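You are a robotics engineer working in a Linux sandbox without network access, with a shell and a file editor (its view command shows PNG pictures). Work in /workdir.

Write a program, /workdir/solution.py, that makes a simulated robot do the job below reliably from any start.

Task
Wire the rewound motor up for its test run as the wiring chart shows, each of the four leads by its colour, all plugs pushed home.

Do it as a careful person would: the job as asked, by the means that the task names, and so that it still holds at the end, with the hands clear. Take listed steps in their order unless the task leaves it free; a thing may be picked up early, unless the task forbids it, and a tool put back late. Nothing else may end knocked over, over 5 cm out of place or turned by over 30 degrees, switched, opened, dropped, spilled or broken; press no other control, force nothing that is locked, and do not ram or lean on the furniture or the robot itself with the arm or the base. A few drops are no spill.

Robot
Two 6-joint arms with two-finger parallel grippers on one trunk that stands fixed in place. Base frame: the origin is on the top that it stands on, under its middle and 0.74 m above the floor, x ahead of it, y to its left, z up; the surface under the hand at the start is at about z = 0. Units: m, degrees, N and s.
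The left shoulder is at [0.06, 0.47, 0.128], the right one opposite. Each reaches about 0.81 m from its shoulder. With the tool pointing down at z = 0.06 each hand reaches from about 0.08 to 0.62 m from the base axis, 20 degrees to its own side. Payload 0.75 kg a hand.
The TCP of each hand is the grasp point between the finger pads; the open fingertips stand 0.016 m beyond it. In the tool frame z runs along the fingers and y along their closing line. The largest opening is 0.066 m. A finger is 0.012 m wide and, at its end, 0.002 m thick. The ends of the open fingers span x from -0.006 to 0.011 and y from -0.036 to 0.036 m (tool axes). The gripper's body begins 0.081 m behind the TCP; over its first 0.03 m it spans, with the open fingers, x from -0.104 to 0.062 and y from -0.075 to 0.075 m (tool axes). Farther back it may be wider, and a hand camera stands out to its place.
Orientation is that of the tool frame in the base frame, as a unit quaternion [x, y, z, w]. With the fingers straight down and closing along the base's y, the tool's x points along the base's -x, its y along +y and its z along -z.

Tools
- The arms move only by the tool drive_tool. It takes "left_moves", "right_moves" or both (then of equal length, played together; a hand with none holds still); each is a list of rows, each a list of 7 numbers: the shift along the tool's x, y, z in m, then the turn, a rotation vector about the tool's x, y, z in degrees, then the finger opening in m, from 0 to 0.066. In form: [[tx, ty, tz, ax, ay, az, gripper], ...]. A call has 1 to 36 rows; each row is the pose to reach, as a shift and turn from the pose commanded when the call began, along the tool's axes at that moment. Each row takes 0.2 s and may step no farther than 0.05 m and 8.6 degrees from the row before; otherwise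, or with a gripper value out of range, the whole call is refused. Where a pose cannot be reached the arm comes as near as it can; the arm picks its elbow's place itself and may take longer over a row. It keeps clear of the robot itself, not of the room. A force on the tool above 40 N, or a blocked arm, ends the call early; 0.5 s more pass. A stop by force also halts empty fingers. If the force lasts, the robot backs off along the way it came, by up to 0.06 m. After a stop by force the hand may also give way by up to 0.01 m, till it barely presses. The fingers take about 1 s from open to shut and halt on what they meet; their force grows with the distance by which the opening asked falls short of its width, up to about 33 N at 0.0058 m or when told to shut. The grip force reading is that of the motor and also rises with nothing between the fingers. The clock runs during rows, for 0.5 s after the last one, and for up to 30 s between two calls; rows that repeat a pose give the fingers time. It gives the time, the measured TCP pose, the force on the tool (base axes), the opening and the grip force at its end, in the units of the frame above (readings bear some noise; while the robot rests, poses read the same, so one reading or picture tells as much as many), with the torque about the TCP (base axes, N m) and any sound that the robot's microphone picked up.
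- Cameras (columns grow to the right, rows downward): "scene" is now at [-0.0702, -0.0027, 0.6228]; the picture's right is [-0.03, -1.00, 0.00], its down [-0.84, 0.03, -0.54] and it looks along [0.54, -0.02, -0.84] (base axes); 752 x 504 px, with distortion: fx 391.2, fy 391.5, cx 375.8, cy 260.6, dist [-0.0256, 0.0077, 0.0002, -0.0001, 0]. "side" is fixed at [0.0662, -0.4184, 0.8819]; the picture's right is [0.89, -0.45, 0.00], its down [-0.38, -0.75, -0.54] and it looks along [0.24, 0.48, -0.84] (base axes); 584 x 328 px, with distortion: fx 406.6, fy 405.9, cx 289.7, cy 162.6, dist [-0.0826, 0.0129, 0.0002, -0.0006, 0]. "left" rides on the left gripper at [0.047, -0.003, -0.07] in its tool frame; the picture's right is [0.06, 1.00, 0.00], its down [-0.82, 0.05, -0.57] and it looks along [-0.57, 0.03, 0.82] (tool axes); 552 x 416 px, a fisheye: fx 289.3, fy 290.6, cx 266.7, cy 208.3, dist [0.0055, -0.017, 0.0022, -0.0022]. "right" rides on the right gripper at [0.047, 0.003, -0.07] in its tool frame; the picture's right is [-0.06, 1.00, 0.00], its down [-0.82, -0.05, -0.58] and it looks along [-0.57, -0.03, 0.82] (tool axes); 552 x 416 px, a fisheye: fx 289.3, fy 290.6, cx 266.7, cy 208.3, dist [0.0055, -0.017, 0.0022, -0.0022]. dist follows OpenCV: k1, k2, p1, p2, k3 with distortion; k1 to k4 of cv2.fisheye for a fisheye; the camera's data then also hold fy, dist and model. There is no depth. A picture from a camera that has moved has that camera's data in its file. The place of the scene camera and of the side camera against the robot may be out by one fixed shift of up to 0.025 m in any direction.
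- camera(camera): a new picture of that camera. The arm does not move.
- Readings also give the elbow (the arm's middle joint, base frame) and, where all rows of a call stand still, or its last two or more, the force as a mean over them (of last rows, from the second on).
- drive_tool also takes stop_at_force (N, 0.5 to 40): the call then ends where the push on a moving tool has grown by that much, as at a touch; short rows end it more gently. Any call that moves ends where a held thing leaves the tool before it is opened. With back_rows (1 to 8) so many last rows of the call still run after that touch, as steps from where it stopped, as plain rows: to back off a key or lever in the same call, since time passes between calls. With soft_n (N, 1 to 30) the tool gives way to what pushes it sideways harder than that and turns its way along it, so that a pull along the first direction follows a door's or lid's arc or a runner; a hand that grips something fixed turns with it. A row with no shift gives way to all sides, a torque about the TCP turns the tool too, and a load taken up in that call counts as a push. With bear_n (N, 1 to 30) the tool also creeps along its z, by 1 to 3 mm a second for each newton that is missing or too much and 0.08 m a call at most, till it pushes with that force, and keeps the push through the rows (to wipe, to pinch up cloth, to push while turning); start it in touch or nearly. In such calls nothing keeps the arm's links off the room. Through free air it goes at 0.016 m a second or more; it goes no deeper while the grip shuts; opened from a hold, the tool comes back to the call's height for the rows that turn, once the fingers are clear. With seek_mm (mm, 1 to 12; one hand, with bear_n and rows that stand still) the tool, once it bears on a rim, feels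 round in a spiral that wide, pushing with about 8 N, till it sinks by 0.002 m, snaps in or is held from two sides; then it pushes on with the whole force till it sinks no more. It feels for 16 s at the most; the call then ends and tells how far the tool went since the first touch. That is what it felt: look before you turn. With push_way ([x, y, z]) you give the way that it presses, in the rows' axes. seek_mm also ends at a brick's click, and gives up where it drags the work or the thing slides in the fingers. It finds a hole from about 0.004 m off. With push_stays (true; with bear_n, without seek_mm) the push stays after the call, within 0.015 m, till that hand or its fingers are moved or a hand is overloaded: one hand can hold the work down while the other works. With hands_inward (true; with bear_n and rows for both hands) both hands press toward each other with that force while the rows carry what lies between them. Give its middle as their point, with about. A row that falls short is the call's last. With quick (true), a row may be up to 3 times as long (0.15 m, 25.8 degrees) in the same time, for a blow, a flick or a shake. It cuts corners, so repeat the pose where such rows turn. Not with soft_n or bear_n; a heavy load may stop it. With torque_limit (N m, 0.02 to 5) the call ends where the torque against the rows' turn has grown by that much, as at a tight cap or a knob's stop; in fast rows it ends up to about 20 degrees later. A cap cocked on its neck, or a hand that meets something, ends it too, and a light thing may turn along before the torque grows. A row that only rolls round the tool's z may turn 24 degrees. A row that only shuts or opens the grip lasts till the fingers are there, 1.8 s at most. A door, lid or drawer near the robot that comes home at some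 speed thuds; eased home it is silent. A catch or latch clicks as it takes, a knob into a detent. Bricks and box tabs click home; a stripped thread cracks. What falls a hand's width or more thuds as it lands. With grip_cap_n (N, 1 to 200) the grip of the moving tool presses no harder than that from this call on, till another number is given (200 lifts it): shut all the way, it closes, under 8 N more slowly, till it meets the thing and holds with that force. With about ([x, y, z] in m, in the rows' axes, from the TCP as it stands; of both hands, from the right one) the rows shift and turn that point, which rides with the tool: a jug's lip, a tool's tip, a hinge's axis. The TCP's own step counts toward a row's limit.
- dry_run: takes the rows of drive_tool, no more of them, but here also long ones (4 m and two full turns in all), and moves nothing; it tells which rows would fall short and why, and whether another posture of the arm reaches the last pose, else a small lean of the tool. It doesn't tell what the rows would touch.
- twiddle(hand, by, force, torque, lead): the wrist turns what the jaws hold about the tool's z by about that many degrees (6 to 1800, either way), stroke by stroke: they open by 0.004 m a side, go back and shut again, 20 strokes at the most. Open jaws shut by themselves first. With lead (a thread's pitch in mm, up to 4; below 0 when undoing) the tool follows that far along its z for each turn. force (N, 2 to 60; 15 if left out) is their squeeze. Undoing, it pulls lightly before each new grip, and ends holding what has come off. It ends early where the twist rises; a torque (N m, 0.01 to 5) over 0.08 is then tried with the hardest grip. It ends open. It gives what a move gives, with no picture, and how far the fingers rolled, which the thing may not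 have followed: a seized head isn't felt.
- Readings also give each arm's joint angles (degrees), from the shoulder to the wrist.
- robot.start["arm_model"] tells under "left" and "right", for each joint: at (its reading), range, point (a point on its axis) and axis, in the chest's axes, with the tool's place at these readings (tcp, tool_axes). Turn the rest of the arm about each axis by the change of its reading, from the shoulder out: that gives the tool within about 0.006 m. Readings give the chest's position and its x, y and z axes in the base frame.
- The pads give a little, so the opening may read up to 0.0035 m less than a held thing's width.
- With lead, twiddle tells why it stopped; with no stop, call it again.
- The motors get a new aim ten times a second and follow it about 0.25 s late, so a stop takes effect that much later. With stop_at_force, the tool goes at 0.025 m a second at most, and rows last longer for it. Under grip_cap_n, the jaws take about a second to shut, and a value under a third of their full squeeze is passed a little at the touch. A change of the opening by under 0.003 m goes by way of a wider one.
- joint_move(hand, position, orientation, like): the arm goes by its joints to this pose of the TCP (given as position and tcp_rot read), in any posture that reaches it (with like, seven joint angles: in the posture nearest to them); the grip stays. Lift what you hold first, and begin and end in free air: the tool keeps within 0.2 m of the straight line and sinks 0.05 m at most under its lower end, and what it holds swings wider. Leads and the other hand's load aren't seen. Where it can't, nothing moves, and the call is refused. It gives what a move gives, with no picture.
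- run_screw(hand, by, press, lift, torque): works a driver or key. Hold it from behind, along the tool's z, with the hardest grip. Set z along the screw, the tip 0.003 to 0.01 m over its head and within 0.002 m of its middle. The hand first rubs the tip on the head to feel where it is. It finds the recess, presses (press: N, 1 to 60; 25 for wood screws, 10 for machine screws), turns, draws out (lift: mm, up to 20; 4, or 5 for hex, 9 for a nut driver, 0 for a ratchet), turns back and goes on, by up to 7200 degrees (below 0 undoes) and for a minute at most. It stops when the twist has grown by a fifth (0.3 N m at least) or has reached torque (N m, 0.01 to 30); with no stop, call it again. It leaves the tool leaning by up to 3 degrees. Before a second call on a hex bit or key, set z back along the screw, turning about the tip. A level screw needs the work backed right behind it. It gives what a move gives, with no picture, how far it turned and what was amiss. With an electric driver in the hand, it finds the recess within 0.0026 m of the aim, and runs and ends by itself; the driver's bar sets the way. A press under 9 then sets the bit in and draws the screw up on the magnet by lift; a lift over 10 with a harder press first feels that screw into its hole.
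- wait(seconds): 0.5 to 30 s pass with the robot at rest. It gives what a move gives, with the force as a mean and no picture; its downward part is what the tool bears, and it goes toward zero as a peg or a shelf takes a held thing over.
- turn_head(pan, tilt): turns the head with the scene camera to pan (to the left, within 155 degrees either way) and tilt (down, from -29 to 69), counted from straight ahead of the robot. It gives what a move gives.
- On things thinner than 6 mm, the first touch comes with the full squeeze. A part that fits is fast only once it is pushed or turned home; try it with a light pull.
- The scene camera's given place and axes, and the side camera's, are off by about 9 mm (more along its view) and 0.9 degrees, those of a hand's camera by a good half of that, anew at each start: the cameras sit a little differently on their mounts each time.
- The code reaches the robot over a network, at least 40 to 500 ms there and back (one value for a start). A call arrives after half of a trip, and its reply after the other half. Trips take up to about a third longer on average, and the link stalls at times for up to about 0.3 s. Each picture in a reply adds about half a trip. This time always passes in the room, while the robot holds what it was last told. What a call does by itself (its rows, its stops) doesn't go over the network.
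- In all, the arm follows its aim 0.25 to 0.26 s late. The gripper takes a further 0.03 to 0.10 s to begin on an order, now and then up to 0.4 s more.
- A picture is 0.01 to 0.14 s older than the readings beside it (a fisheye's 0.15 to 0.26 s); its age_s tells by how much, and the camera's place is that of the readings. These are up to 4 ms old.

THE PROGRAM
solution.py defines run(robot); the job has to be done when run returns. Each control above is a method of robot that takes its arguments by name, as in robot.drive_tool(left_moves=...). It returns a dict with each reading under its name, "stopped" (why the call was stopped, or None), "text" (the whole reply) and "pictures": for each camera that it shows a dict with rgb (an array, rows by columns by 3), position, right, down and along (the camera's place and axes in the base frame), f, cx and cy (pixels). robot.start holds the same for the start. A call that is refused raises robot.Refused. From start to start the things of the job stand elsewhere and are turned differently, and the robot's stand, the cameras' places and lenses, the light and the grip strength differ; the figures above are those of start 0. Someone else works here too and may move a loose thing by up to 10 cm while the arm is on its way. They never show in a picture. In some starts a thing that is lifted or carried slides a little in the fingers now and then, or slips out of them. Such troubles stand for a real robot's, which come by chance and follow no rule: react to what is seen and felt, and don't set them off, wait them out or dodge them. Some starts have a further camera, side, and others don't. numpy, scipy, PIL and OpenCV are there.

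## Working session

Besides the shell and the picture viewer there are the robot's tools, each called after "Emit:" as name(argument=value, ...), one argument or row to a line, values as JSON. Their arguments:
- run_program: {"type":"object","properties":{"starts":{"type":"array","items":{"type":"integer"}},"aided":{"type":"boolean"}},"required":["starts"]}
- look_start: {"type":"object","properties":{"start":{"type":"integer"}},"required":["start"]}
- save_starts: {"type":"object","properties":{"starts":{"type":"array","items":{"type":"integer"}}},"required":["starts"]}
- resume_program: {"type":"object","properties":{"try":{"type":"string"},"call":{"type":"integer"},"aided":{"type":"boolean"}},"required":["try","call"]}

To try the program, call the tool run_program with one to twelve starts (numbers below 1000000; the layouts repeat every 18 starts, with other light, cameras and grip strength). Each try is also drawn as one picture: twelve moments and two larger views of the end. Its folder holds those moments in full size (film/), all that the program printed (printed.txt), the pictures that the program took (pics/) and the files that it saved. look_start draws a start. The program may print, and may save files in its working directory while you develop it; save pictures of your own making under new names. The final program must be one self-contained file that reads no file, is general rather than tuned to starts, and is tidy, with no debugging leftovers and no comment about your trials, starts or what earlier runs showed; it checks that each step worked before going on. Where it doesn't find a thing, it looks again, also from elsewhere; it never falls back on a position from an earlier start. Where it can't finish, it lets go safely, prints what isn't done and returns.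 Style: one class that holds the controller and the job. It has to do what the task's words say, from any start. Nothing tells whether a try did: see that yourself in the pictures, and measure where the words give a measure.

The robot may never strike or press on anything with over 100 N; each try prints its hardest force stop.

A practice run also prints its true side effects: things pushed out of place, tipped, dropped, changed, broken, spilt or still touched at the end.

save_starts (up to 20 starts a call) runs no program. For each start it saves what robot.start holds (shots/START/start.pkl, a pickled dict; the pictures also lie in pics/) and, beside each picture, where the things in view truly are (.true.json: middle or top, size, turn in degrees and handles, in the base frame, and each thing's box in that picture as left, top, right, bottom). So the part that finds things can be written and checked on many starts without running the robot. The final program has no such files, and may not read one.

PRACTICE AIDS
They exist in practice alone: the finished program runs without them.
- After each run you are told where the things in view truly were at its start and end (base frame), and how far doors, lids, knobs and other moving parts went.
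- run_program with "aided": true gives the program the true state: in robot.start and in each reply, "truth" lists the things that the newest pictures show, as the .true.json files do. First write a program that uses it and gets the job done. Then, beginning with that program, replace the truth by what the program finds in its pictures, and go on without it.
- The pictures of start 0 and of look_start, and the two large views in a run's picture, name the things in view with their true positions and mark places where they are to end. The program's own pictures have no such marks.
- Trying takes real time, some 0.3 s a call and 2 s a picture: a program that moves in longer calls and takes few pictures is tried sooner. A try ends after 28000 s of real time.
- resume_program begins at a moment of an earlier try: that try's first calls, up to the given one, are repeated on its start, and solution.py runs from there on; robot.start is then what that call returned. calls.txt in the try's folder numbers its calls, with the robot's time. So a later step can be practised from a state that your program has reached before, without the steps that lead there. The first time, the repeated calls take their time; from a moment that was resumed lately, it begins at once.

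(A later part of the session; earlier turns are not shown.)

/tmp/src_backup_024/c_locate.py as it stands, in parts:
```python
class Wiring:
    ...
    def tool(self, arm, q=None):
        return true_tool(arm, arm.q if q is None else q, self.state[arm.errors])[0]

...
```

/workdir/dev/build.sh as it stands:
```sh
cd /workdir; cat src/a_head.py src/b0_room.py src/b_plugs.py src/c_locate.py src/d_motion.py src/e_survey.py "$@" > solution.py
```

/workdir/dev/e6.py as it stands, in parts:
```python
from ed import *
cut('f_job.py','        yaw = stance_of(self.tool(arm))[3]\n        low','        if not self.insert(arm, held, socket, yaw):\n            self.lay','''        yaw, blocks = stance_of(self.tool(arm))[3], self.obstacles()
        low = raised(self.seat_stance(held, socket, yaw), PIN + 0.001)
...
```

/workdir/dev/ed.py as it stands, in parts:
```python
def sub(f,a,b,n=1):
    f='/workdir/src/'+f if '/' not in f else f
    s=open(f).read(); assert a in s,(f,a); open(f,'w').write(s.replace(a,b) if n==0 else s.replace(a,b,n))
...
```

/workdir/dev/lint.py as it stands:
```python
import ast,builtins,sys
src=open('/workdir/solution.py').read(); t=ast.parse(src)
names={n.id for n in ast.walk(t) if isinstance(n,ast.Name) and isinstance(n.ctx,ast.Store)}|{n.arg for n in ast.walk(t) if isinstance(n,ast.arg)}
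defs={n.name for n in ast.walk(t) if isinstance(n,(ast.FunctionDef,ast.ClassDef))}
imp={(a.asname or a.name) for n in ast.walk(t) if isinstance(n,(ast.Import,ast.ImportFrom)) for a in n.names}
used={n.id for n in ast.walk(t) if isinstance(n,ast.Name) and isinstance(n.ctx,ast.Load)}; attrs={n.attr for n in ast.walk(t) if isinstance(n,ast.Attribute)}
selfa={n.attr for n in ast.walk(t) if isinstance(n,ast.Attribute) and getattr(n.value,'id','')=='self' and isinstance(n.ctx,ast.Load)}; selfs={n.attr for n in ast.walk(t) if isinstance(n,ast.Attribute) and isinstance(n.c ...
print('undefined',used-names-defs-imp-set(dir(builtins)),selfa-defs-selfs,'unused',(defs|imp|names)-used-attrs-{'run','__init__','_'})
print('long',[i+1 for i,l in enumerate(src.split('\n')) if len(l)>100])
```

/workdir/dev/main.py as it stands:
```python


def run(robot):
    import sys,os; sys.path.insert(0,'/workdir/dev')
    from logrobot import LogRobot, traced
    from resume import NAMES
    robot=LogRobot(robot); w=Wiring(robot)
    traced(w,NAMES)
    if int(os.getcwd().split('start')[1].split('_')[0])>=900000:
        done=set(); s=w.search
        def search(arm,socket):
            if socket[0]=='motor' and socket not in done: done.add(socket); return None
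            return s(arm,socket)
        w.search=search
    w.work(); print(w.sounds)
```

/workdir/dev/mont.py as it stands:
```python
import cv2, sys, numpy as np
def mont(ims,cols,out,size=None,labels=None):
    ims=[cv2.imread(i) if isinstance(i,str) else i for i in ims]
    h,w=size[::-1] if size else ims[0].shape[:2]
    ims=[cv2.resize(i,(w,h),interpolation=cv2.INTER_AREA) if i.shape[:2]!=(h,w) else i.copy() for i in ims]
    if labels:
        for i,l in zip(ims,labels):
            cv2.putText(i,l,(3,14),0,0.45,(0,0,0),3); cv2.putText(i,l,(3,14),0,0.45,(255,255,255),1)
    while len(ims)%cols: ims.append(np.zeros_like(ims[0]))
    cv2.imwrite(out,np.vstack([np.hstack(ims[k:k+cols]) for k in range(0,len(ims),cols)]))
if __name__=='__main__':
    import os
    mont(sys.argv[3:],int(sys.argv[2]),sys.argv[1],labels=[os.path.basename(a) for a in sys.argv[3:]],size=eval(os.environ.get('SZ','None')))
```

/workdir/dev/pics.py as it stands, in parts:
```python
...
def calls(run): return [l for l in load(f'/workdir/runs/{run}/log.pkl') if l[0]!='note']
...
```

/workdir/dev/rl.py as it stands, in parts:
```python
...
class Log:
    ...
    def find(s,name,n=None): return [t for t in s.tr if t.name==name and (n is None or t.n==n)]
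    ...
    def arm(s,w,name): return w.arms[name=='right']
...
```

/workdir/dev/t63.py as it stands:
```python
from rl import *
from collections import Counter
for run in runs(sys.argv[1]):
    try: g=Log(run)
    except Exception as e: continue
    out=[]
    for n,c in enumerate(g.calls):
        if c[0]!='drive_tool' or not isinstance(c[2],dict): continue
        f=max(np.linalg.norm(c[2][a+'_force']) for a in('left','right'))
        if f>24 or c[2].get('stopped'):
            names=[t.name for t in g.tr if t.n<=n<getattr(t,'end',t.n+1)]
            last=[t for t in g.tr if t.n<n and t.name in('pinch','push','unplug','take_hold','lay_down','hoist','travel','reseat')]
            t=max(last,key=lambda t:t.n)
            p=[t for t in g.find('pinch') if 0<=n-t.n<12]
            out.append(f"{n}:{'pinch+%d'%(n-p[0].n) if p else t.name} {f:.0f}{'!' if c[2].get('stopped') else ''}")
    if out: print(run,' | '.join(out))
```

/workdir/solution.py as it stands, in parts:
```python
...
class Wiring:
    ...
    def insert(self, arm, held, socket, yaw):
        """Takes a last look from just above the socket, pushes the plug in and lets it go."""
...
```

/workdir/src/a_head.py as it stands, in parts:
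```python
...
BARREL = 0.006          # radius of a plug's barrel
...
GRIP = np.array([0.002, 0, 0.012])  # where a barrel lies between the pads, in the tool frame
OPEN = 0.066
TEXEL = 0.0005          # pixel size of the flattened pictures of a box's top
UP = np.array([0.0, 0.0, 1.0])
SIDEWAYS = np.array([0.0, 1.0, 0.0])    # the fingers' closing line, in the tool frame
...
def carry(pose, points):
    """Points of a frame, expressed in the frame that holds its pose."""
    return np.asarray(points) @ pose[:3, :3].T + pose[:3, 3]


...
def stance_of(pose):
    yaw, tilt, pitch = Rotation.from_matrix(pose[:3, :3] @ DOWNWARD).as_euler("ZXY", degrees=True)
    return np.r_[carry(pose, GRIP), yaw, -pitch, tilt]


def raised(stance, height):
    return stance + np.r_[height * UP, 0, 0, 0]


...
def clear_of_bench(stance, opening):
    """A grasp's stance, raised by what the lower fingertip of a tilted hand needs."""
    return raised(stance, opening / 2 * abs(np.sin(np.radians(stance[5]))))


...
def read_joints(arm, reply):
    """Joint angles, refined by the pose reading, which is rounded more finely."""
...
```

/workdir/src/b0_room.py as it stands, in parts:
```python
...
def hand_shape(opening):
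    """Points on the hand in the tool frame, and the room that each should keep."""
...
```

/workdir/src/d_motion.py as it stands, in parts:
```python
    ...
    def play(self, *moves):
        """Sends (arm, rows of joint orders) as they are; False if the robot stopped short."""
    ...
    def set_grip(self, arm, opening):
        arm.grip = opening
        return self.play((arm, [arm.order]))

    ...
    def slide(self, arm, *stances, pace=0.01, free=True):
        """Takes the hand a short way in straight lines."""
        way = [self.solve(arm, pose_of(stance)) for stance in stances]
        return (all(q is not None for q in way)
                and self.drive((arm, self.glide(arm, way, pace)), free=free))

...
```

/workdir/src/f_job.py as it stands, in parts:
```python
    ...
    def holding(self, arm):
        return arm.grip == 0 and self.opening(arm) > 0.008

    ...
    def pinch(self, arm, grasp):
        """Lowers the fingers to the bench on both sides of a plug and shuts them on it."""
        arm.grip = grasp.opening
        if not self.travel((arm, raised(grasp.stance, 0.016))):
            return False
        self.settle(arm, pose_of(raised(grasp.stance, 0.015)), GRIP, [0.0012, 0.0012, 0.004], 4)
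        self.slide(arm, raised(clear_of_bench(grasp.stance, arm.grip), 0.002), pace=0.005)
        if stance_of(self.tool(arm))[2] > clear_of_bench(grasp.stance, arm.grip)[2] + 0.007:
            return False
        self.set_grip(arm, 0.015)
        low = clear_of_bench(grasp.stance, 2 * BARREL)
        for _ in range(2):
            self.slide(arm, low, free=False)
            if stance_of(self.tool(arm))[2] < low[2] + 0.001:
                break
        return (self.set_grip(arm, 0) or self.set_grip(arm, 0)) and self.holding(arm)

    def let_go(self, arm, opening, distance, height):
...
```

Emit:
run_program(
  starts=[1802,1813,1806],
  aided=true,
)

```text
start 1802: the program ran to its end; ended at 585 s after 451 calls; force stops 0; side effects: none; picture: runs/033_start1802/film.png
truly, at the start (base frame, m): red test lead middle [0.229, 0.306, 0.006]; red test plug middle [0.13, 0.261, 0.006], turned -56.0 degrees; red test plug middle [0.154, 0.227, 0.006], turned -56.0 degrees; black test lead middle [0.336, 0.262, 0.003]; black test plug middle [0.239, 0.296, 0.006], turned -111.0 degrees; black test plug middle [0.225, 0.257, 0.006], turned -111.0 degrees; yellow test lead middle [0.371, -0.295, 0.003]; yellow test plug middle [0.263, -0.297, 0.006], turned -78.0 degrees; yellow test plug middle [0.271, -0.338, 0.006], turned -78.0 degrees; blue test lead middle [0.202, -0.086, 0.008]; blue test plug middle [0.122, -0.14, 0.006], turned -55.0 degrees; blue test plug middle [0.146, -0.174, 0.006], turned -55.0 degrees; wiring chart middle [0.609, -0.007, 0.133], turned -89.0 degrees
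truly, at the end (base frame, m): red test lead middle [0.325, 0.122, 0.102]; red test plug middle [0.285, 0.211, 0.052], turned -94.0 degrees; red test plug middle [0.272, 0.048, 0.052], turned -133.0 degrees; black test lead middle [0.336, 0.146, 0.107]; black test plug middle [0.285, 0.169, 0.052], turned -93.0 degrees; black test plug middle [0.273, 0.084, 0.052], turned -97.0 degrees; yellow test lead middle [0.295, -0.049, 0.14]; yellow test plug middle [0.283, -0.109, 0.052], turned -80.0 degrees; yellow test plug middle [0.272, 0.012, 0.052], turned -8.0 degrees; blue test lead middle [0.309, -0.075, 0.112]; blue test plug middle [0.283, -0.151, 0.052], turned -79.0 degrees; blue test plug middle [0.272, -0.024, 0.052], turned 37.0 degrees; slot insulator middle [0.231, 0.556, 0.028], turned 0.0 degrees; slot insulator middle [0.231, 0.59, 0.028], turned 0.0 degrees; knurled lock nut middle [0.315, 0.58, 0.007], turned -90.0 degrees; slot insulator middle [0.231, 0.624, 0.028], turned 0.0 degrees
All four leads are wired as the chart shows, and all plugs are home.
snapsnapsnapsnapsnapsnapsnapsnap

start 1813: the program ran to its end; ended at 468 s after 374 calls; force stops 0; side effects: none; picture: runs/033_start1813/film.png
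truly, at the start (base frame, m): red test lead middle [0.218, 0.265, 0.003]; red test plug middle [0.11, 0.265, 0.006], turned -80.0 degrees; red test plug middle [0.117, 0.224, 0.006], turned -74.0 degrees; black test lead middle [0.283, 0.353, 0.003]; black test plug middle [0.176, 0.364, 0.006], turned -85.0 degrees; black test plug middle [0.179, 0.323, 0.006], turned -85.0 degrees; yellow test lead middle [0.287, -0.385, 0.003]; yellow test plug middle [0.205, -0.314, 0.006], turned -120.0 degrees; yellow test plug middle [0.184, -0.35, 0.006], turned -120.0 degrees; blue test lead middle [0.319, -0.226, 0.003]; blue test plug middle [0.211, -0.22, 0.006], turned -82.0 degrees; blue test plug middle [0.217, -0.262, 0.006], turned -82.0 degrees; wiring chart middle [0.565, -0.007, 0.133], turned -91.0 degrees
truly, at the end (base frame, m): red test lead middle [0.261, 0.126, 0.119]; red test plug middle [0.222, 0.048, 0.052], turned -162.0 degrees; red test plug middle [0.235, 0.211, 0.052], turned -102.0 degrees; black test lead middle [0.256, 0.123, 0.143]; black test plug middle [0.222, 0.084, 0.052], turned -146.0 degrees; black test plug middle [0.235, 0.169, 0.052], turned -98.0 degrees; yellow test lead middle [0.27, -0.044, 0.118]; yellow test plug middle [0.233, -0.109, 0.052], turned -76.0 degrees; yellow test plug middle [0.222, 0.012, 0.052], turned -3.0 degrees; blue test lead middle [0.274, -0.075, 0.105]; blue test plug middle [0.222, -0.024, 0.052], turned -152.0 degrees; blue test plug middle [0.233, -0.151, 0.052], turned -78.0 degrees; wiring chart middle [0.565, -0.007, 0.133], turned -91.0 degrees
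All four leads are wired as the chart shows, and all plugs are home.
snapsnapsnapsnapsnapsnapsnapsnap

start 1806: the program ran to its end; ended at 540 s after 413 calls; force stops 0; side effects: none; picture: runs/033_start1806/film.png
truly, at the start (base frame, m): red test lead middle [0.413, 0.247, 0.003]; red test plug middle [0.334, 0.319, 0.006], turned -126.0 degrees; red test plug middle [0.31, 0.285, 0.006], turned -126.0 degrees; black test lead middle [0.347, 0.415, 0.003]; black test plug middle [0.24, 0.427, 0.006], turned -85.0 degrees; black test plug middle [0.243, 0.386, 0.006], turned -85.0 degrees; yellow test lead middle [0.469, -0.358, 0.003]; yellow test plug middle [0.369, -0.317, 0.006], turned -101.0 degrees; yellow test plug middle [0.361, -0.358, 0.006], turned -101.0 degrees; blue test lead middle [0.297, -0.239, 0.003]; blue test plug middle [0.221, -0.162, 0.006], turned -124.0 degrees; blue test plug middle [0.197, -0.197, 0.006], turned -124.0 degrees; wiring chart middle [0.613, 0.024, 0.133], turned -89.0 degrees
truly, at the end (base frame, m): red test lead middle [0.309, 0.128, 0.108]; red test plug middle [0.285, 0.211, 0.052], turned -95.0 degrees; red test plug middle [0.272, 0.048, 0.052], turned -43.0 degrees; black test lead middle [0.307, 0.123, 0.141]; black test plug middle [0.272, 0.084, 0.052], turned -149.0 degrees; black test plug middle [0.285, 0.169, 0.052], turned -95.0 degrees; yellow test lead middle [0.309, -0.047, 0.133]; yellow test plug middle [0.283, -0.109, 0.052], turned -82.0 degrees; yellow test plug middle [0.272, 0.012, 0.052], turned -14.0 degrees; blue test lead middle [0.314, -0.085, 0.118]; blue test plug middle [0.272, -0.024, 0.052], turned -166.0 degrees; blue test plug middle [0.283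, -0.151, 0.052], turned -93.0 degrees; slot insulator middle [0.231, 0.556, 0.028], turned 0.0 degrees; slot insulator middle [0.231, 0.59, 0.028], turned 0.0 degrees; knurled lock nut middle [0.315, 0.58, 0.007], turned -90.0 degrees; slot insulator middle [0.231, 0.624, 0.028], turned 0.0 degrees
All four leads are wired as the chart shows, and all plugs are home.
snapsnapsnapsnapsnapsnapsnapsnap
```

```bash
cd /workdir; cp dev/final_025.py solution.py; cd dev; sed -i "s/for run in runs('024')+runs('017'):/for run in runs(sys.argv[1]):/; s/t.n<=n and t.name in/t.n<n and t.name in/" t63.py; python3 t63.py 033 | cut -c1-400
```

```text
033_start1802 31:pinch+0 25 | 88:push 27 | 220:pinch+1 25
033_start1813 188:travel 28 | 189:travel 27
```

```bash
cd /workdir; cat > dev/pat.py <<'EOF'
import sys
for run in sys.argv[1:]:
    L=[l.split() for l in open(f'/workdir/runs/{run}/calls.txt')]
    t=0; segs=[]; cur=[]
    for n,tt,_,k in L:
        d=float(tt)-t; t=float(tt)
        if k=='camera': segs.append((int(n),cur)); cur=[]
        else: cur.append(round(d*10))
    print('==',run)
    print(' '.join((','.join(map(str,c)) if len(c)<13 else f'{len(c)}x..'+','.join(map(str,c[-6:])))+f'[{n}]' for n,c in segs[10:]))
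EOF
python3 dev/pat.py 032_start1802 032_start1813 032_start1806; cd dev; python3 - <<'EOF'
from rl import *
for run,ns in (('033_start1802',list(range(28,33))+list(range(217,222))),('033_start1813',range(185,192))):
    g=Log(run)
    for n in ns:
        c=g.calls[n]
        if c[0]=='drive_tool': print(run,n,np.array(c[2]['left_force']),c[2]['left_grip_width'],c[2].get('heard'))
EOF
```

```text
== 032_start1802
10,30[21] 42[23] 14[25] 10,11,10,8,8,8,10,13[34] 61,14,11,10,17,34[41] 27[43] 21[45] 16,12,9,8,8,9,14[53] 59,30[56] 18[58] 19x..9,10,9,10,16,19[78] 58,7[81] 60,12[84] 13[86] 9,12,10,7,10,13[93] 59,23[96] 19[98] 22x..9,10,10,18,15,10[121] 37[123] 24[125] 12[127] 15,8,7,12,9,8,10,13[136] 59,25[139] 18[141] 21x..10,9,10,10,15,26[163] 41[165] 36[167] 14[169] 10,8,11,10,7,10,14[177] 60[179] 22[181] 21x..9,10,9,14,17,34[203] 53,13[206] 24[208] 12[210] 9,12,9,8,8,9,14[218] 59,32[221] 19[223] 18x..10,9,10,14,15,18[242] 57[244] 57[246] 12[248] 10,11,10,7,10,14[255] 59,22[258] 22[260] 18x..9,11,10,13,16,20[279] 57[281] 40[283] 18[285] 10,13,9,8,9,14[292] 60,29[295] 17[297] 19x..10,9,10,18,16,20[317] 55[319] 50[321] 13[323] 10,7,12,9,8,8,9,14[332] 60,34[335] 19[337] 18x..10,9,10,18,16,13[356] 19[358] 12[360] 16[362] 14[364] 35,48[367] 13[369] 22[371] 14[373]
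== 032_start1813
11,27[21] 27[23] 12[25] 10,12,10,8,9,15[32] 59,29[35] 18[37] 21x..10,10,10,9,16,18[59] 54[61] 21[63] 13[65] 10,12,9,9,10,14[72] 59,22[75] 19[77] 17x..10,9,10,10,16,19[95] 58[97] 23[99] 12[101] 10,12,10,8,10,14[108] 60,14[111] 18[113] 22x..10,9,10,10,16,14[136] 57,8[139] 45[141] 12[143] 10,12,10,7,10,15[150] 60,25[153] 20[155] 19x..10,10,10,10,16,14[175] 41,12[178] 39[180] 13[182] 11,8,12,10,11,11,8,14[191] 63,10,12,10,20,34[198] 28[200] 14[202] 12,12,10,8,8,9,15[210] 28,12,10,18,34[216] 39[218] 12[220] 10,12,10,8,8,9,14[228] 60,30[231] 19[233] 20x..10,10,10,9,16,16[254] 58[256] 40[258] 13[260] 9,12,10,8,8,10,14[268] 61,21[271] 20[273] 16x..10,10,10,10,16,28[290] 53[292] 26[294] 11[296] 10,12,9,8,8,10,14[304] 59,31[307] 18[309] 20x..10,10,10,10,16,16[330] 57[332] 45[334] 15[336] 14,11,13,8,12,14[343] 31,12,10,19,32[349] 51[351] 13[353] 10,11,10,8,10,14[360] 61,48[363] 21[365] 19x..10,10,10,9,16,37[385] 21[387] 13[389] 17[391] 31[393] 43,36[396] 15[398] 23[400] 13[402]
== 032_start1806
11,30[21] 44[23] 13[25] 11,12,10,8,10,16[32] 58,30[35] 18[37] 20x..10,11,10,14,16,22[58] 55[60] 62,8[63] 13[65] 12,12,10,8,10,14[72] 60,30[75] 19[77] 43x..10,10,10,15,15,17[121] 30[123] 41[125] 14x..10,10,10,14,16,14[140] 40[142] 22[144] 12[146] 11,11,11,8,10,14[153] 60,30[156] 19[158] 20x..10,10,10,23,16,17[179] 57[181] 52[183] 12[185] 9,9,12,10,8,10,14[193] 61,34[196] 20[198] 18x..10,11,10,18,16,18[217] 54,12[220] 27[222] 12[224] 10,12,10,8,10,14[231] 59,31[234] 20[236] 19x..10,10,10,14,16,12[256] 58[258] 59,16[261] 12[263] 9,12,10,8,8,10,14[271] 60,28[274] 22[276] 16x..10,10,10,18,16,12[293] 58,8[296] 48[298] 19[300] 15,8,8,8,12,10,8,8,9,10,14[312] 48,12,10,18,22[318] 52[320] 12[322] 9,12,11,8,10,14[329] 60,33[332] 18[334] 19x..10,10,10,14,16,16[354] 58[356] 31[358] 21[360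] 13,12,10,8,10,14[367] 45,13,9,19,24[373] 60,12[376] 12[378] 10,12,10,8,12,14[385] 60,24[388] 22[390] 18x..10,10,10,15,16,20[409] 20[411] 11[413] 17[415] 15[417] 37,51[420] 13[422] 21[424] 13[426]
033_start1802 28 [ 2.9  3.7 13.5] 0.0165 None
033_start1802 29 [ 2.8  8.3 21.5] 0.0163 None
033_start1802 30 [ 2.   8.6 22. ] 0.0163 None
033_start1802 31 [ 5.   9.1 22.2] 0.0108 None
033_start1802 32 [ 0.   0.3 -5.7] 0.0106 None
033_start1802 217 [ 1.4  2.  15.8] 0.0152 None
033_start1802 218 [-0.2  1.9 13.8] 0.015 None
033_start1802 219 [0.5 0.4 2. ] 0.0 None
033_start1802 220 [-13.6   2.1  21. ] 0.0174 None
033_start1802 221 [ 0.   1.1 -5. ] 0.02 None
033_start1813 185 [-2.2  1.1 -1.5] 0.0296 None
033_start1813 186 [-2.8  1.7 -0.8] 0.0296 None
033_start1813 187 [-2.4  1.1 -0.6] 0.0296 None
033_start1813 188 [-1.9  0.8 -1.4] 0.0296 None
033_start1813 189 [-1.5  1.6 -1. ] 0.0296 None
033_start1813 190 [-2.   0.7 -0.6] 0.0296 None
033_start1813 191 [-1.2  0.7 -0.8] 0.0296 None
```

```bash
cd /workdir; cat > dev/upics.py <<'EOF'
import sys,glob,os; sys.path.insert(0,'/workdir/dev')
from mont import mont
ims=[];lab=[]
for a in sys.argv[3:]:
    if '_' in a:
        run=a; cams=[int(l.split()[0]) for l in open(f'/workdir/runs/{run}/calls.txt') if 'camera' in l]
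        P=sorted((p for p in glob.glob(f'/workdir/runs/{run}/pics/*.png') if not os.path.basename(p).startswith('000_')),key=lambda p:int(os.path.basename(p).split('_')[0])); assert len(P)==len(cams),(len(P),len(cams)); continue
    ims.append(P[cams.index(int(a))]); lab.append(f'{run} {a}')
mont(ims,int(sys.argv[2]),sys.argv[1],labels=lab,size=eval(os.environ.get('SZ','None')))
EOF
SZ="(414,312)" python3 dev/upics.py v/a.png 3 032_start1802 25 032_start1813 182 032_start1806 300 032_start1802 34 032_start1813 191 032_start1806 312
printf 'def run(robot):\n    s=robot.start; print(s["t"], s.get("stopped"), s.get("heard"), [s[a+k] for a in ("left","right") for k in ("_force","_position","_grip_width")])\n' > dev/probe.py; cp dev/probe.py solution.py
```

```text
(no output)
```

View /workdir/v/a.png

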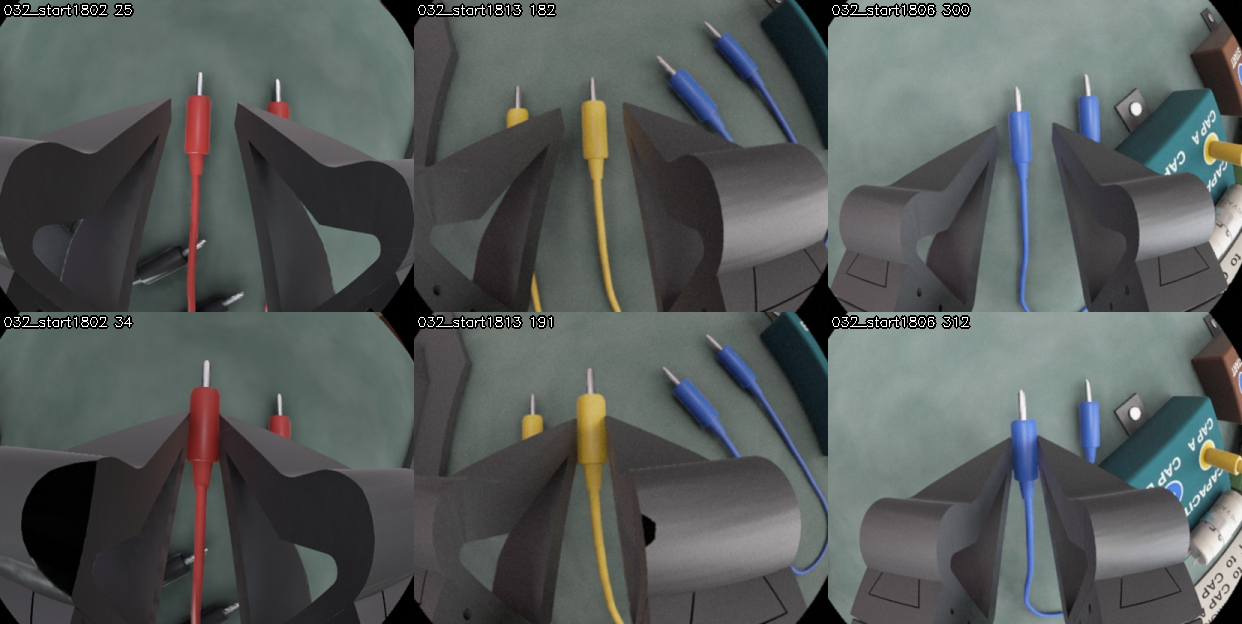

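Emit:
resume_program(
  try="032_start1806",
  call=309,
)

```text
start 1806: the program ran to its end; ended at 393 s after 0 calls; force stops 1, the hardest at 46 N; side effects: none; picture: runs/034_start1806/film.png
truly, at the start (base frame, m): red test lead middle [0.413, 0.247, 0.003]; red test plug middle [0.334, 0.319, 0.006], turned -126.0 degrees; red test plug middle [0.31, 0.285, 0.006], turned -126.0 degrees; black test lead middle [0.347, 0.415, 0.003]; black test plug middle [0.24, 0.427, 0.006], turned -85.0 degrees; black test plug middle [0.243, 0.386, 0.006], turned -85.0 degrees; yellow test lead middle [0.469, -0.358, 0.003]; yellow test plug middle [0.369, -0.317, 0.006], turned -101.0 degrees; yellow test plug middle [0.361, -0.358, 0.006], turned -101.0 degrees; blue test lead middle [0.297, -0.239, 0.003]; blue test plug middle [0.221, -0.162, 0.006], turned -124.0 degrees; blue test plug middle [0.197, -0.197, 0.006], turned -124.0 degrees; wiring chart middle [0.613, 0.024, 0.133], turned -89.0 degrees
truly, at the end (base frame, m): red test lead middle [0.312, 0.127, 0.103]; red test plug middle [0.285, 0.211, 0.052], turned -95.0 degrees; red test plug middle [0.272, 0.048, 0.052], turned -23.0 degrees; black test lead middle [0.31, 0.123, 0.141]; black test plug middle [0.272, 0.084, 0.052], turned -155.0 degrees; black test plug middle [0.285, 0.169, 0.052], turned -96.0 degrees; yellow test lead middle [0.306, -0.047, 0.136]; yellow test plug middle [0.283, -0.109, 0.052], turned -85.0 degrees; yellow test plug middle [0.272, 0.012, 0.052], turned -40.0 degrees; blue test lead middle [0.299, -0.241, 0.003]; blue test plug middle [0.221, -0.162, 0.006], turned -124.0 degrees; blue test plug middle [0.201, -0.203, 0.006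], turned -125.0 degrees; slot insulator middle [0.231, 0.556, 0.028], turned 0.0 degrees; slot insulator middle [0.231, 0.59, 0.028], turned 0.0 degrees; knurled lock nut middle [0.315, 0.58, 0.007], turned -90.0 degrees; slot insulator middle [0.231, 0.624, 0.028], turned 0.0 degrees
393.1 stopped in row 1 (right hand): the force on the tool passed its limit at 46 N (the readings are from after the stop); the commanded pose is now the measured one None [[0.1, 0.2, -0.2], [0.277, 0.3192, 0.223], 0.0304, [0.9, 1.1, 1.2], [0.208, -0.2082, 0.0179], 0.0166]
```

Emit:
resume_program(
  try="032_start1813",
  call=188,
)

```text
start 1813: the program ran to its end; ended at 229 s after 0 calls; force stops 2, the hardest at 44 N; side effects: none; picture: runs/035_start1813/film.png
truly, at the start (base frame, m): red test lead middle [0.218, 0.265, 0.003]; red test plug middle [0.11, 0.265, 0.006], turned -80.0 degrees; red test plug middle [0.117, 0.224, 0.006], turned -74.0 degrees; black test lead middle [0.283, 0.353, 0.003]; black test plug middle [0.176, 0.364, 0.006], turned -85.0 degrees; black test plug middle [0.179, 0.323, 0.006], turned -85.0 degrees; yellow test lead middle [0.287, -0.385, 0.003]; yellow test plug middle [0.205, -0.314, 0.006], turned -120.0 degrees; yellow test plug middle [0.184, -0.35, 0.006], turned -120.0 degrees; blue test lead middle [0.319, -0.226, 0.003]; blue test plug middle [0.211, -0.22, 0.006], turned -82.0 degrees; blue test plug middle [0.217, -0.262, 0.006], turned -82.0 degrees; wiring chart middle [0.565, -0.007, 0.133], turned -91.0 degrees
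truly, at the end (base frame, m): red test lead middle [0.259, 0.126, 0.121]; red test plug middle [0.222, 0.048, 0.052], turned -169.0 degrees; red test plug middle [0.235, 0.211, 0.052], turned -98.0 degrees; black test lead middle [0.256, 0.123, 0.143]; black test plug middle [0.222, 0.084, 0.052], turned -146.0 degrees; black test plug middle [0.235, 0.169, 0.052], turned -99.0 degrees; yellow test lead middle [0.287, -0.386, 0.003]; yellow test plug middle [0.204, -0.317, 0.006], turned -118.0 degrees; yellow test plug middle [0.184, -0.35, 0.006], turned -120.0 degrees; blue test lead middle [0.319, -0.226, 0.003]; blue test plug middle [0.211, -0.22, 0.006], turned -82.0 degrees; blue test plug middle [0.217, -0.262, 0.006], turned -82.0 degrees; slot insulator middle [0.181, 0.556, 0.028], turned 0.0 degrees; knurled lock nut middle [0.265, 0.58, 0.007], turned -90.0 degrees; slot insulator middle [0.181, 0.59, 0.028], turned 0.0 degrees; slot insulator middle [0.181, 0.624, 0.028], turned 0.0 degrees
228.8 stopped in row 1 (right hand): the force on the tool passed its limit at 44 N (the readings are from after the stop); the commanded pose is now the measured one None [[1.6, -1.0, 0.6], [0.2808, 0.3152, 0.2218], 0.0296, [2.4, 0.0, 2.8], [0.2127, -0.3293, 0.0168], 0.0187]
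```

```bash
cd /workdir; cp dev/final_025.py solution.py; tail -2 solution.py
```

```text
def run(robot):
    Wiring(robot).work()
```

```bash
cd /workdir/dev; cat > t64.py <<'EOF'
from rl import *
rows=[]
for run in sum((runs(a) for a in sys.argv[2:]),[]):
    g=Log(run)
    for t in g.find('pinch'):
        w=g.w(t); arm=g.arm(w,t.args[0]); gr=t.args[1]; s=[]; F=[]
        for n in range(t.n0+1,t.n+1):
            c=g.calls[n]
            if c[0]!='drive_tool' or not isinstance(c[2],dict): continue
            q=read_joints(arm,c[2]); pose=w.tool(arm,q); op=c[2][arm.name+'_grip_width']
            tip=carry(pose,hand_shape(round(op,3))[0])[:,2].min()
            f=c[2][arm.name+'_force'][2]
            if tip<0.008: s.append(f"{stance_of(pose)[2]*1e3:.1f}/{tip*1e3:.1f} w{op*1e3:.0f} f{f:.0f}{'!' if c[2]['stopped'] else ''}"); F.append(f)
        if F: rows.append((max(F),F,f"{run[9:]} {t.n} {arm.name[0]} {np.round(np.r_[gr.stance[:3]*1e3,gr.stance[3:]],1).tolist()} "+' | '.join(s)))
rows.sort(key=lambda r:-r[0])
print(len(rows),np.percentile([r[0] for r in rows],[10,25,50,75,90,97]))
k=int(sys.argv[1])
for r in rows[:k]+rows[k::max(1,len(rows)//6)]: print(r[2])
EOF
timeout 570 python3 t64.py 10 024 033
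```

```text
143 [ 2.5  3.   4.6  7.7 11.9 16.8]
1802 31 l [153.6, 226.9, 4.1, 34.5, -35.0, 0.0] 6.9/1.3 w26 f11 | 7.0/1.4 w16 f14 | 6.9/1.3 w16 f22 | 6.9/1.3 w16 f22 | 6.9/1.3 w11 f22
1813 190 r [206.2, -313.2, 7.8, -29.8, -35.0, 0.0] 9.8/4.1 w26 f7 | 9.7/4.0 w17 f15 | 9.8/4.1 w16 f22 | 9.6/4.0 w15 f22 | 9.7/4.1 w10 f20
1813 71 l [147.2, 267.6, 5.4, 4.1, -35.0, 0.0] 9.6/3.8 w25 f18 | 5.9/0.2 w15 f3 | 5.4/-0.2 w16 f9 | 5.4/-0.2 w10 f11
1802 160 l [311.7, 319.7, 4.6, -1.7, -35.0, 0.0] 7.3/1.7 w26 f6 | 7.4/1.8 w16 f14 | 7.3/1.7 w16 f15 | 7.3/1.7 w16 f17 | 7.3/1.7 w11 f17
1802 50 l [299.8, 344.2, 4.1, 10.4, -35.0, 0.0] 6.3/0.7 w26 f5 | 5.6/-0.0 w15 f8 | 5.4/-0.2 w15 f16 | 5.4/-0.2 w15 f17 | 5.5/-0.1 w11 f14
78 311 r [199.1, -199.5, 4.2, -34.8, -20.0, 10.0] 8.6/1.1 w26 f3 | 7.3/0.7 w15 f3 | 6.7/-0.0 w15 f16 | 6.6/-0.2 w16 f11 | 6.4/0.1 w10 f8
1802 219 l [310.6, 366.2, 5.7, -99.3, -20.0, 0.0] 9.2/4.0 w26 f9 | 8.0/2.9 w15 f9 | 7.6/2.5 w15 f16 | 7.5/2.4 w15 f14 | 4.1/-1.0 w0 f2
81 31 l [335.1, 298.9, 5.3, -9.6, -30.0, -10.0] 11.2/3.2 w26 f11 | 8.6/1.5 w15 f2 | 7.8/0.7 w15 f10 | 7.6/0.5 w15 f16 | 7.4/0.8 w11 f13
1806 351 r [222.1, -175.9, 6.0, -7.2, 0.0, 10.0] 9.7/3.1 w26 f7 | 9.1/3.5 w15 f2 | 8.8/3.2 w15 f10 | 8.8/3.2 w15 f16 | 8.4/3.2 w11 f15
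79 431 r [352.2, -299.3, 4.0, 80.6, -15.0, 0.0] 4.6/-0.3 w26 f3 | 4.1/-0.9 w17 f16 | 5.0/0.0 w15 f2 | 5.0/0.1 w11 f2
1813 270 r [223.4, -259.5, 5.7, 9.7, -35.0, 0.0] 7.2/1.6 w26 f5 | 7.1/1.4 w16 f7 | 7.2/1.6 w15 f10 | 7.1/1.5 w15 f14 | 7.0/1.4 w10 f14
72 176 l [189.0, 256.0, 4.9, -22.1, 0.0, 0.0] 7.4/3.4 w26 f3 | 7.1/3.1 w14 f3 | 4.6/0.5 w14 f4 | 4.2/0.1 w11 f8
75 74 l [307.9, 253.5, 5.9, -86.6, 0.0, -10.0] 9.7/3.2 w26 f2 | 8.6/3.0 w15 f2 | 7.1/1.5 w14 f4 | 6.9/1.8 w8 f6
77 186 r [326.8, -362.3, 4.3, -36.8, -35.0, 0.0] 6.8/1.1 w26 f3 | 6.4/0.8 w15 f3 | 3.7/-1.9 w15 f4 | 3.9/-1.7 w11 f2
75 292 r [142.5, -209.3, 5.7, 34.9, -30.0, 0.0] 7.5/2.0 w26 f3 | 6.9/1.4 w15 f2 | 6.2/0.7 w15 f2 | 6.2/0.7 w10 f0
83 378 l [141.0, 146.6, 5.8, 26.9, -35.0, 0.0] 8.1/2.5 w26 f3 | 7.7/2.1 w15 f2 | 6.3/0.7 w15 f2 | 6.3/0.7 w10 f2
```

```bash
cd /workdir/dev && python3 - <<'EOF'
from ed import *
sub('f_job.py','''        self.slide(arm, raised(clear_of_bench(grasp.stance, arm.grip), 0.002), pace=0.005)
        if stance_of(self.tool(arm))[2] > clear_of_bench(grasp.stance, arm.grip)[2] + 0.007:
            return False
        self.set_grip(arm, 0.015)
        low = clear_of_bench(grasp.stance, 2 * BARREL)
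        for _ in range(2):
            self.slide(arm, low, free=False)
            if stance_of(self.tool(arm))[2] < low[2] + 0.001:
                break
        return (self.set_grip(arm, 0) or self.set_grip(arm, 0)) and self.holding(arm)
''','''        wide, low = (clear_of_bench(grasp.stance, opening) for opening in (arm.grip, 2 * BARREL))
        self.slide(arm, raised(wide, 0.002), pace=0.005)
        self.ease_off(arm)
        if self.height_over(arm, wide) > 0.007:
            return False
        self.set_grip(arm, 0.015)
        for _ in range(3):
            self.slide(arm, raised(low, max(0, self.height_over(arm, low) - 0.0022)), free=False)
            if self.ease_off(arm) or self.height_over(arm, low) < 0.001:
                break
        return (self.set_grip(arm, 0) or self.set_grip(arm, 0)) and self.holding(arm)

    def height_over(self, arm, stance):
        return stance_of(self.tool(arm))[2] - stance[2]

    def ease_off(self, arm):
        """Takes the load off fingertips that bear on something; False if they bear on nothing."""
        bears = self.reply[arm.name + "_force"][2] > TOUCH
        if bears:
            self.play((arm, [arm.q + arm.droop]))
        return bears
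''')
sub('a_head.py','''OPEN = 0.066
''','''OPEN = 0.066
TOUCH = 6.5             # an upward force on the hand, in N, beyond what the joints' friction feigns
''')
EOF
cd /workdir; sh dev/build.sh src/f_job.py dev/main.py; python3 dev/lint.py; python3 -c "import solution"
```

```text
undefined set() set() unused {'tip'}
long []
```

Emit:
run_program(
  starts=[1802,1813,1806,78],
  aided=true,
)

```text
start 1802: the program ran to its end; ended at 539 s after 428 calls; force stops 0; side effects: none; picture: runs/036_start1802/film.png
truly, at the start (base frame, m): red test lead middle [0.229, 0.306, 0.006]; red test plug middle [0.13, 0.261, 0.006], turned -56.0 degrees; red test plug middle [0.154, 0.227, 0.006], turned -56.0 degrees; black test lead middle [0.336, 0.262, 0.003]; black test plug middle [0.239, 0.296, 0.006], turned -111.0 degrees; black test plug middle [0.225, 0.257, 0.006], turned -111.0 degrees; yellow test lead middle [0.371, -0.295, 0.003]; yellow test plug middle [0.263, -0.297, 0.006], turned -78.0 degrees; yellow test plug middle [0.271, -0.338, 0.006], turned -78.0 degrees; blue test lead middle [0.202, -0.086, 0.008]; blue test plug middle [0.122, -0.14, 0.006], turned -55.0 degrees; blue test plug middle [0.146, -0.174, 0.006], turned -55.0 degrees; wiring chart middle [0.609, -0.007, 0.133], turned -89.0 degrees
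truly, at the end (base frame, m): red test lead middle [0.323, 0.121, 0.114]; red test plug middle [0.285, 0.211, 0.052], turned -90.0 degrees; red test plug middle [0.272, 0.048, 0.052], turned -123.0 degrees; black test lead middle [0.285, 0.136, 0.147]; black test plug middle [0.285, 0.169, 0.052], turned -94.0 degrees; black test plug middle [0.272, 0.084, 0.052], turned -34.0 degrees; yellow test lead middle [0.293, -0.049, 0.141]; yellow test plug middle [0.283, -0.109, 0.052], turned -82.0 degrees; yellow test plug middle [0.272, 0.012, 0.052], turned -8.0 degrees; blue test lead middle [0.308, -0.076, 0.112]; blue test plug middle [0.283, -0.151, 0.052], turned -84.0 degrees; blue test plug middle [0.272, -0.024, 0.052], turned 35.0 degrees; slot insulator middle [0.231, 0.556, 0.028], turned 0.0 degrees; slot insulator middle [0.231, 0.59, 0.028], turned 0.0 degrees; knurled lock nut middle [0.315, 0.58, 0.007], turned -90.0 degrees; slot insulator middle [0.231, 0.624, 0.028], turned 0.0 degrees
All four leads are wired as the chart shows, and all plugs are home.
snapsnapsnapsnapsnapsnapsnapsnap

start 1813: the program ran to its end; ended at 497 s after 390 calls; force stops 0; side effects: none; picture: runs/036_start1813/film.png
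truly, at the start (base frame, m): red test lead middle [0.218, 0.265, 0.003]; red test plug middle [0.11, 0.265, 0.006], turned -80.0 degrees; red test plug middle [0.117, 0.224, 0.006], turned -74.0 degrees; black test lead middle [0.283, 0.353, 0.003]; black test plug middle [0.176, 0.364, 0.006], turned -85.0 degrees; black test plug middle [0.179, 0.323, 0.006], turned -85.0 degrees; yellow test lead middle [0.287, -0.385, 0.003]; yellow test plug middle [0.205, -0.314, 0.006], turned -120.0 degrees; yellow test plug middle [0.184, -0.35, 0.006], turned -120.0 degrees; blue test lead middle [0.319, -0.226, 0.003]; blue test plug middle [0.211, -0.22, 0.006], turned -82.0 degrees; blue test plug middle [0.217, -0.262, 0.006], turned -82.0 degrees; wiring chart middle [0.565, -0.007, 0.133], turned -91.0 degrees
truly, at the end (base frame, m): red test lead middle [0.261, 0.126, 0.12]; red test plug middle [0.222, 0.048, 0.052], turned -164.0 degrees; red test plug middle [0.235, 0.211, 0.052], turned -98.0 degrees; black test lead middle [0.256, 0.123, 0.143]; black test plug middle [0.222, 0.084, 0.052], turned -148.0 degrees; black test plug middle [0.235, 0.169, 0.052], turned -99.0 degrees; yellow test lead middle [0.27, -0.044, 0.118]; yellow test plug middle [0.233, -0.109, 0.052], turned -84.0 degrees; yellow test plug middle [0.222, 0.012, 0.052], turned -2.0 degrees; blue test lead middle [0.274, -0.076, 0.106]; blue test plug middle [0.222, -0.024, 0.052], turned -148.0 degrees; blue test plug middle [0.233, -0.151, 0.052], turned -82.0 degrees; wiring chart middle [0.565, -0.007, 0.133], turned -91.0 degrees
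All four leads are wired as the chart shows, and all plugs are home.
snapsnapsnapsnapsnapsnapsnapsnap

start 1806: the program ran to its end; ended at 565 s after 426 calls; force stops 0; side effects: none; picture: runs/036_start1806/film.png
truly, at the start (base frame, m): red test lead middle [0.413, 0.247, 0.003]; red test plug middle [0.334, 0.319, 0.006], turned -126.0 degrees; red test plug middle [0.31, 0.285, 0.006], turned -126.0 degrees; black test lead middle [0.347, 0.415, 0.003]; black test plug middle [0.24, 0.427, 0.006], turned -85.0 degrees; black test plug middle [0.243, 0.386, 0.006], turned -85.0 degrees; yellow test lead middle [0.469, -0.358, 0.003]; yellow test plug middle [0.369, -0.317, 0.006], turned -101.0 degrees; yellow test plug middle [0.361, -0.358, 0.006], turned -101.0 degrees; blue test lead middle [0.297, -0.239, 0.003]; blue test plug middle [0.221, -0.162, 0.006], turned -124.0 degrees; blue test plug middle [0.197, -0.197, 0.006], turned -124.0 degrees; wiring chart middle [0.613, 0.024, 0.133], turned -89.0 degrees
truly, at the end (base frame, m): red test lead middle [0.311, 0.128, 0.107]; red test plug middle [0.285, 0.211, 0.052], turned -94.0 degrees; red test plug middle [0.272, 0.048, 0.052], turned -42.0 degrees; black test lead middle [0.309, 0.123, 0.141]; black test plug middle [0.272, 0.084, 0.052], turned -147.0 degrees; black test plug middle [0.285, 0.169, 0.052], turned -95.0 degrees; yellow test lead middle [0.31, -0.047, 0.132]; yellow test plug middle [0.283, -0.109, 0.052], turned -85.0 degrees; yellow test plug middle [0.272, 0.012, 0.052], turned -24.0 degrees; blue test lead middle [0.313, -0.085, 0.118]; blue test plug middle [0.272, -0.024, 0.052], turned -157.0 degrees; blue test plug middle [0.283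, -0.151, 0.052], turned -91.0 degrees; slot insulator middle [0.231, 0.556, 0.028], turned 0.0 degrees; slot insulator middle [0.231, 0.59, 0.028], turned 0.0 degrees; knurled lock nut middle [0.315, 0.58, 0.007], turned -90.0 degrees; slot insulator middle [0.231, 0.624, 0.028], turned 0.0 degrees
All four leads are wired as the chart shows, and all plugs are home.
snapsnapsnapsnapsnapsnapsnapsnap

start 78: the program ran to its end; ended at 559 s after 416 calls; force stops 0; side effects: none; picture: runs/036_start78/film.png
truly, at the start (base frame, m): red test lead middle [0.413, 0.247, 0.003]; red test plug middle [0.334, 0.319, 0.006], turned -126.0 degrees; red test plug middle [0.31, 0.285, 0.006], turned -126.0 degrees; black test lead middle [0.347, 0.415, 0.003]; black test plug middle [0.24, 0.427, 0.006], turned -85.0 degrees; black test plug middle [0.243, 0.386, 0.006], turned -85.0 degrees; yellow test lead middle [0.469, -0.358, 0.003]; yellow test plug middle [0.369, -0.317, 0.006], turned -101.0 degrees; yellow test plug middle [0.361, -0.358, 0.006], turned -101.0 degrees; blue test lead middle [0.297, -0.239, 0.003]; blue test plug middle [0.221, -0.162, 0.006], turned -124.0 degrees; blue test plug middle [0.197, -0.197, 0.006], turned -124.0 degrees; wiring chart middle [0.613, 0.024, 0.133], turned -89.0 degrees
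truly, at the end (base frame, m): red test lead middle [0.312, 0.127, 0.102]; red test plug middle [0.285, 0.211, 0.052], turned -97.0 degrees; red test plug middle [0.272, 0.048, 0.052], turned -23.0 degrees; black test lead middle [0.309, 0.123, 0.141]; black test plug middle [0.272, 0.084, 0.052], turned -151.0 degrees; black test plug middle [0.285, 0.169, 0.052], turned -99.0 degrees; yellow test lead middle [0.309, -0.047, 0.134]; yellow test plug middle [0.283, -0.109, 0.052], turned -83.0 degrees; yellow test plug middle [0.272, 0.012, 0.052], turned -10.0 degrees; blue test lead middle [0.312, -0.087, 0.119]; blue test plug middle [0.272, -0.024, 0.052], turned -154.0 degrees; blue test plug middle [0.283, -0.151, 0.052], turned -93.0 degrees; knurled lock nut middle [0.315, 0.58, 0.007], turned -90.0 degrees; slot insulator middle [0.231, 0.658, 0.028], turned 0.0 degrees; black shaft collar middle [0.315, 0.65, 0.01], turned -90.0 degrees; insulator peg board middle [0.23, 0.658, 0.012], turned -90.0 degrees
All four leads are wired as the chart shows, and all plugs are home.
snapsnapsnapsnapsnapsnapsnapsnap
```

```bash
cd /workdir; sh dev/build.sh src/f_job.py src/z_run.py; cd dev; python3 t63.py 036 | cut -c1-300; python3 t64.py 7 036; python3 notes.py 036 -b | grep "#\|lay_down\|pinch False\|None" | cut -c1-150
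```

```text
036_start78 95:travel 27
41 [ 2.7  2.9  4.7  8.5 15.1 17.2]
1802 71 l [243.9, 361.5, 3.7, -29.6, -35.0, 0.0] 6.7/1.2 w26 f8 | 6.9/1.3 w26 f2 | 7.0/1.4 w14 f-0 | 6.6/1.0 w14 f20 | 6.8/1.2 w14 f1 | 6.7/1.2 w11 f0
1802 31 l [153.0, 228.4, 4.4, 34.6, -35.0, 0.0] 7.0/1.4 w26 f6 | 7.0/1.3 w16 f10 | 6.9/1.3 w16 f18 | 7.3/1.7 w15 f-1 | 7.5/1.9 w10 f-0
1802 51 l [299.0, 339.9, 3.2, 13.2, -35.0, 0.0] 8.6/2.9 w26 f15 | 8.7/3.1 w26 f6 | 8.7/3.1 w15 f3 | 8.5/2.9 w15 f16 | 8.6/3.0 w15 f5 | 8.7/3.1 w11 f0
1813 187 r [207.5, -313.8, 5.7, -29.7, -35.0, 0.0] 9.6/4.0 w26 f12 | 9.4/3.7 w26 f4 | 9.7/4.0 w15 f1 | 9.6/4.0 w15 f16 | 9.5/3.9 w15 f1 | 9.6/3.9 w10 f-0
1802 112 l [307.6, 318.8, 5.2, -64.5, -25.0, 0.0] 7.4/2.0 w26 f4 | 6.6/1.2 w14 f3 | 5.9/0.6 w14 f15 | 6.1/0.7 w14 f5 | 6.1/0.7 w11 f2
1813 286 r [223.8, -259.5, 5.4, 9.6, -35.0, 0.0] 8.0/2.4 w26 f3 | 6.9/1.3 w15 f5 | 6.7/1.1 w15 f2 | 6.7/1.1 w15 f14 | 6.5/0.9 w15 f0 | 6.7/1.1 w10 f-1
1802 386 r [166.4, -174.9, 4.3, 47.2, -25.0, 0.0] 6.3/0.9 w26 f3 | 5.3/-0.0 w15 f3 | 4.9/-0.4 w15 f4 | 4.7/-0.6 w11 f12
78 132 l [246.1, 384.2, 5.1, 4.6, -35.0, 0.0] 6.5/0.9 w26 f3 | 6.3/0.8 w15 f2 | 5.7/0.1 w15 f11 | 5.7/0.1 w15 f2 | 5.9/0.3 w10 f-0
78 209 r [369.2, -317.3, 5.1, -11.7, -35.0, 0.0] 7.4/1.7 w26 f3 | 6.5/0.9 w15 f3 | 5.3/-0.3 w15 f1 | 4.9/-0.7 w10 f8
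1802 349 r [123.1, -137.0, 4.0, 35.4, -25.0, 0.0] 5.2/-0.1 w26 f2 | 3.8/-1.6 w15 f5 | 4.7/-0.6 w14 f-0 | 4.9/-0.5 w10 f-0
78 31 l [336.4, 313.6, 5.0, -35.3, -25.0, 0.0] 7.4/2.1 w26 f3 | 6.3/1.0 w15 f2 | 5.8/0.5 w15 f1 | 5.8/0.4 w10 f2
78 70 l [297.2, 270.1, 5.3, -61.4, -15.0, -10.0] 8.4/1.0 w26 f2 | 7.6/1.1 w15 f2 | 6.2/-0.3 w15 f1 | 6.0/-0.2 w10 f3
1813 326 r [212.8, -200.1, 5.9, 43.3, 0.0, 10.0] 8.8/2.9 w18 f3 | 7.5/1.9 w15 f0 | 8.5/2.9 w15 f1 | 6.6/1.0 w15 f1 | 6.1/0.8 w10 f2
# 036_start78
336 lay_down from 332 
# 036_start1802
38 lay_down from 33 
57 lay_down from 53 
201 lay_down from 197 
# 036_start1806
78 lay_down from 74 
352 lay_down from 348 
364 pinch False [,311.,-301.,5.,73.,-15.,0.] off[-0.2 -0.4 -0.6] w2.1
# 036_start1813
194 lay_down from 189 
332 lay_down from 328 
```

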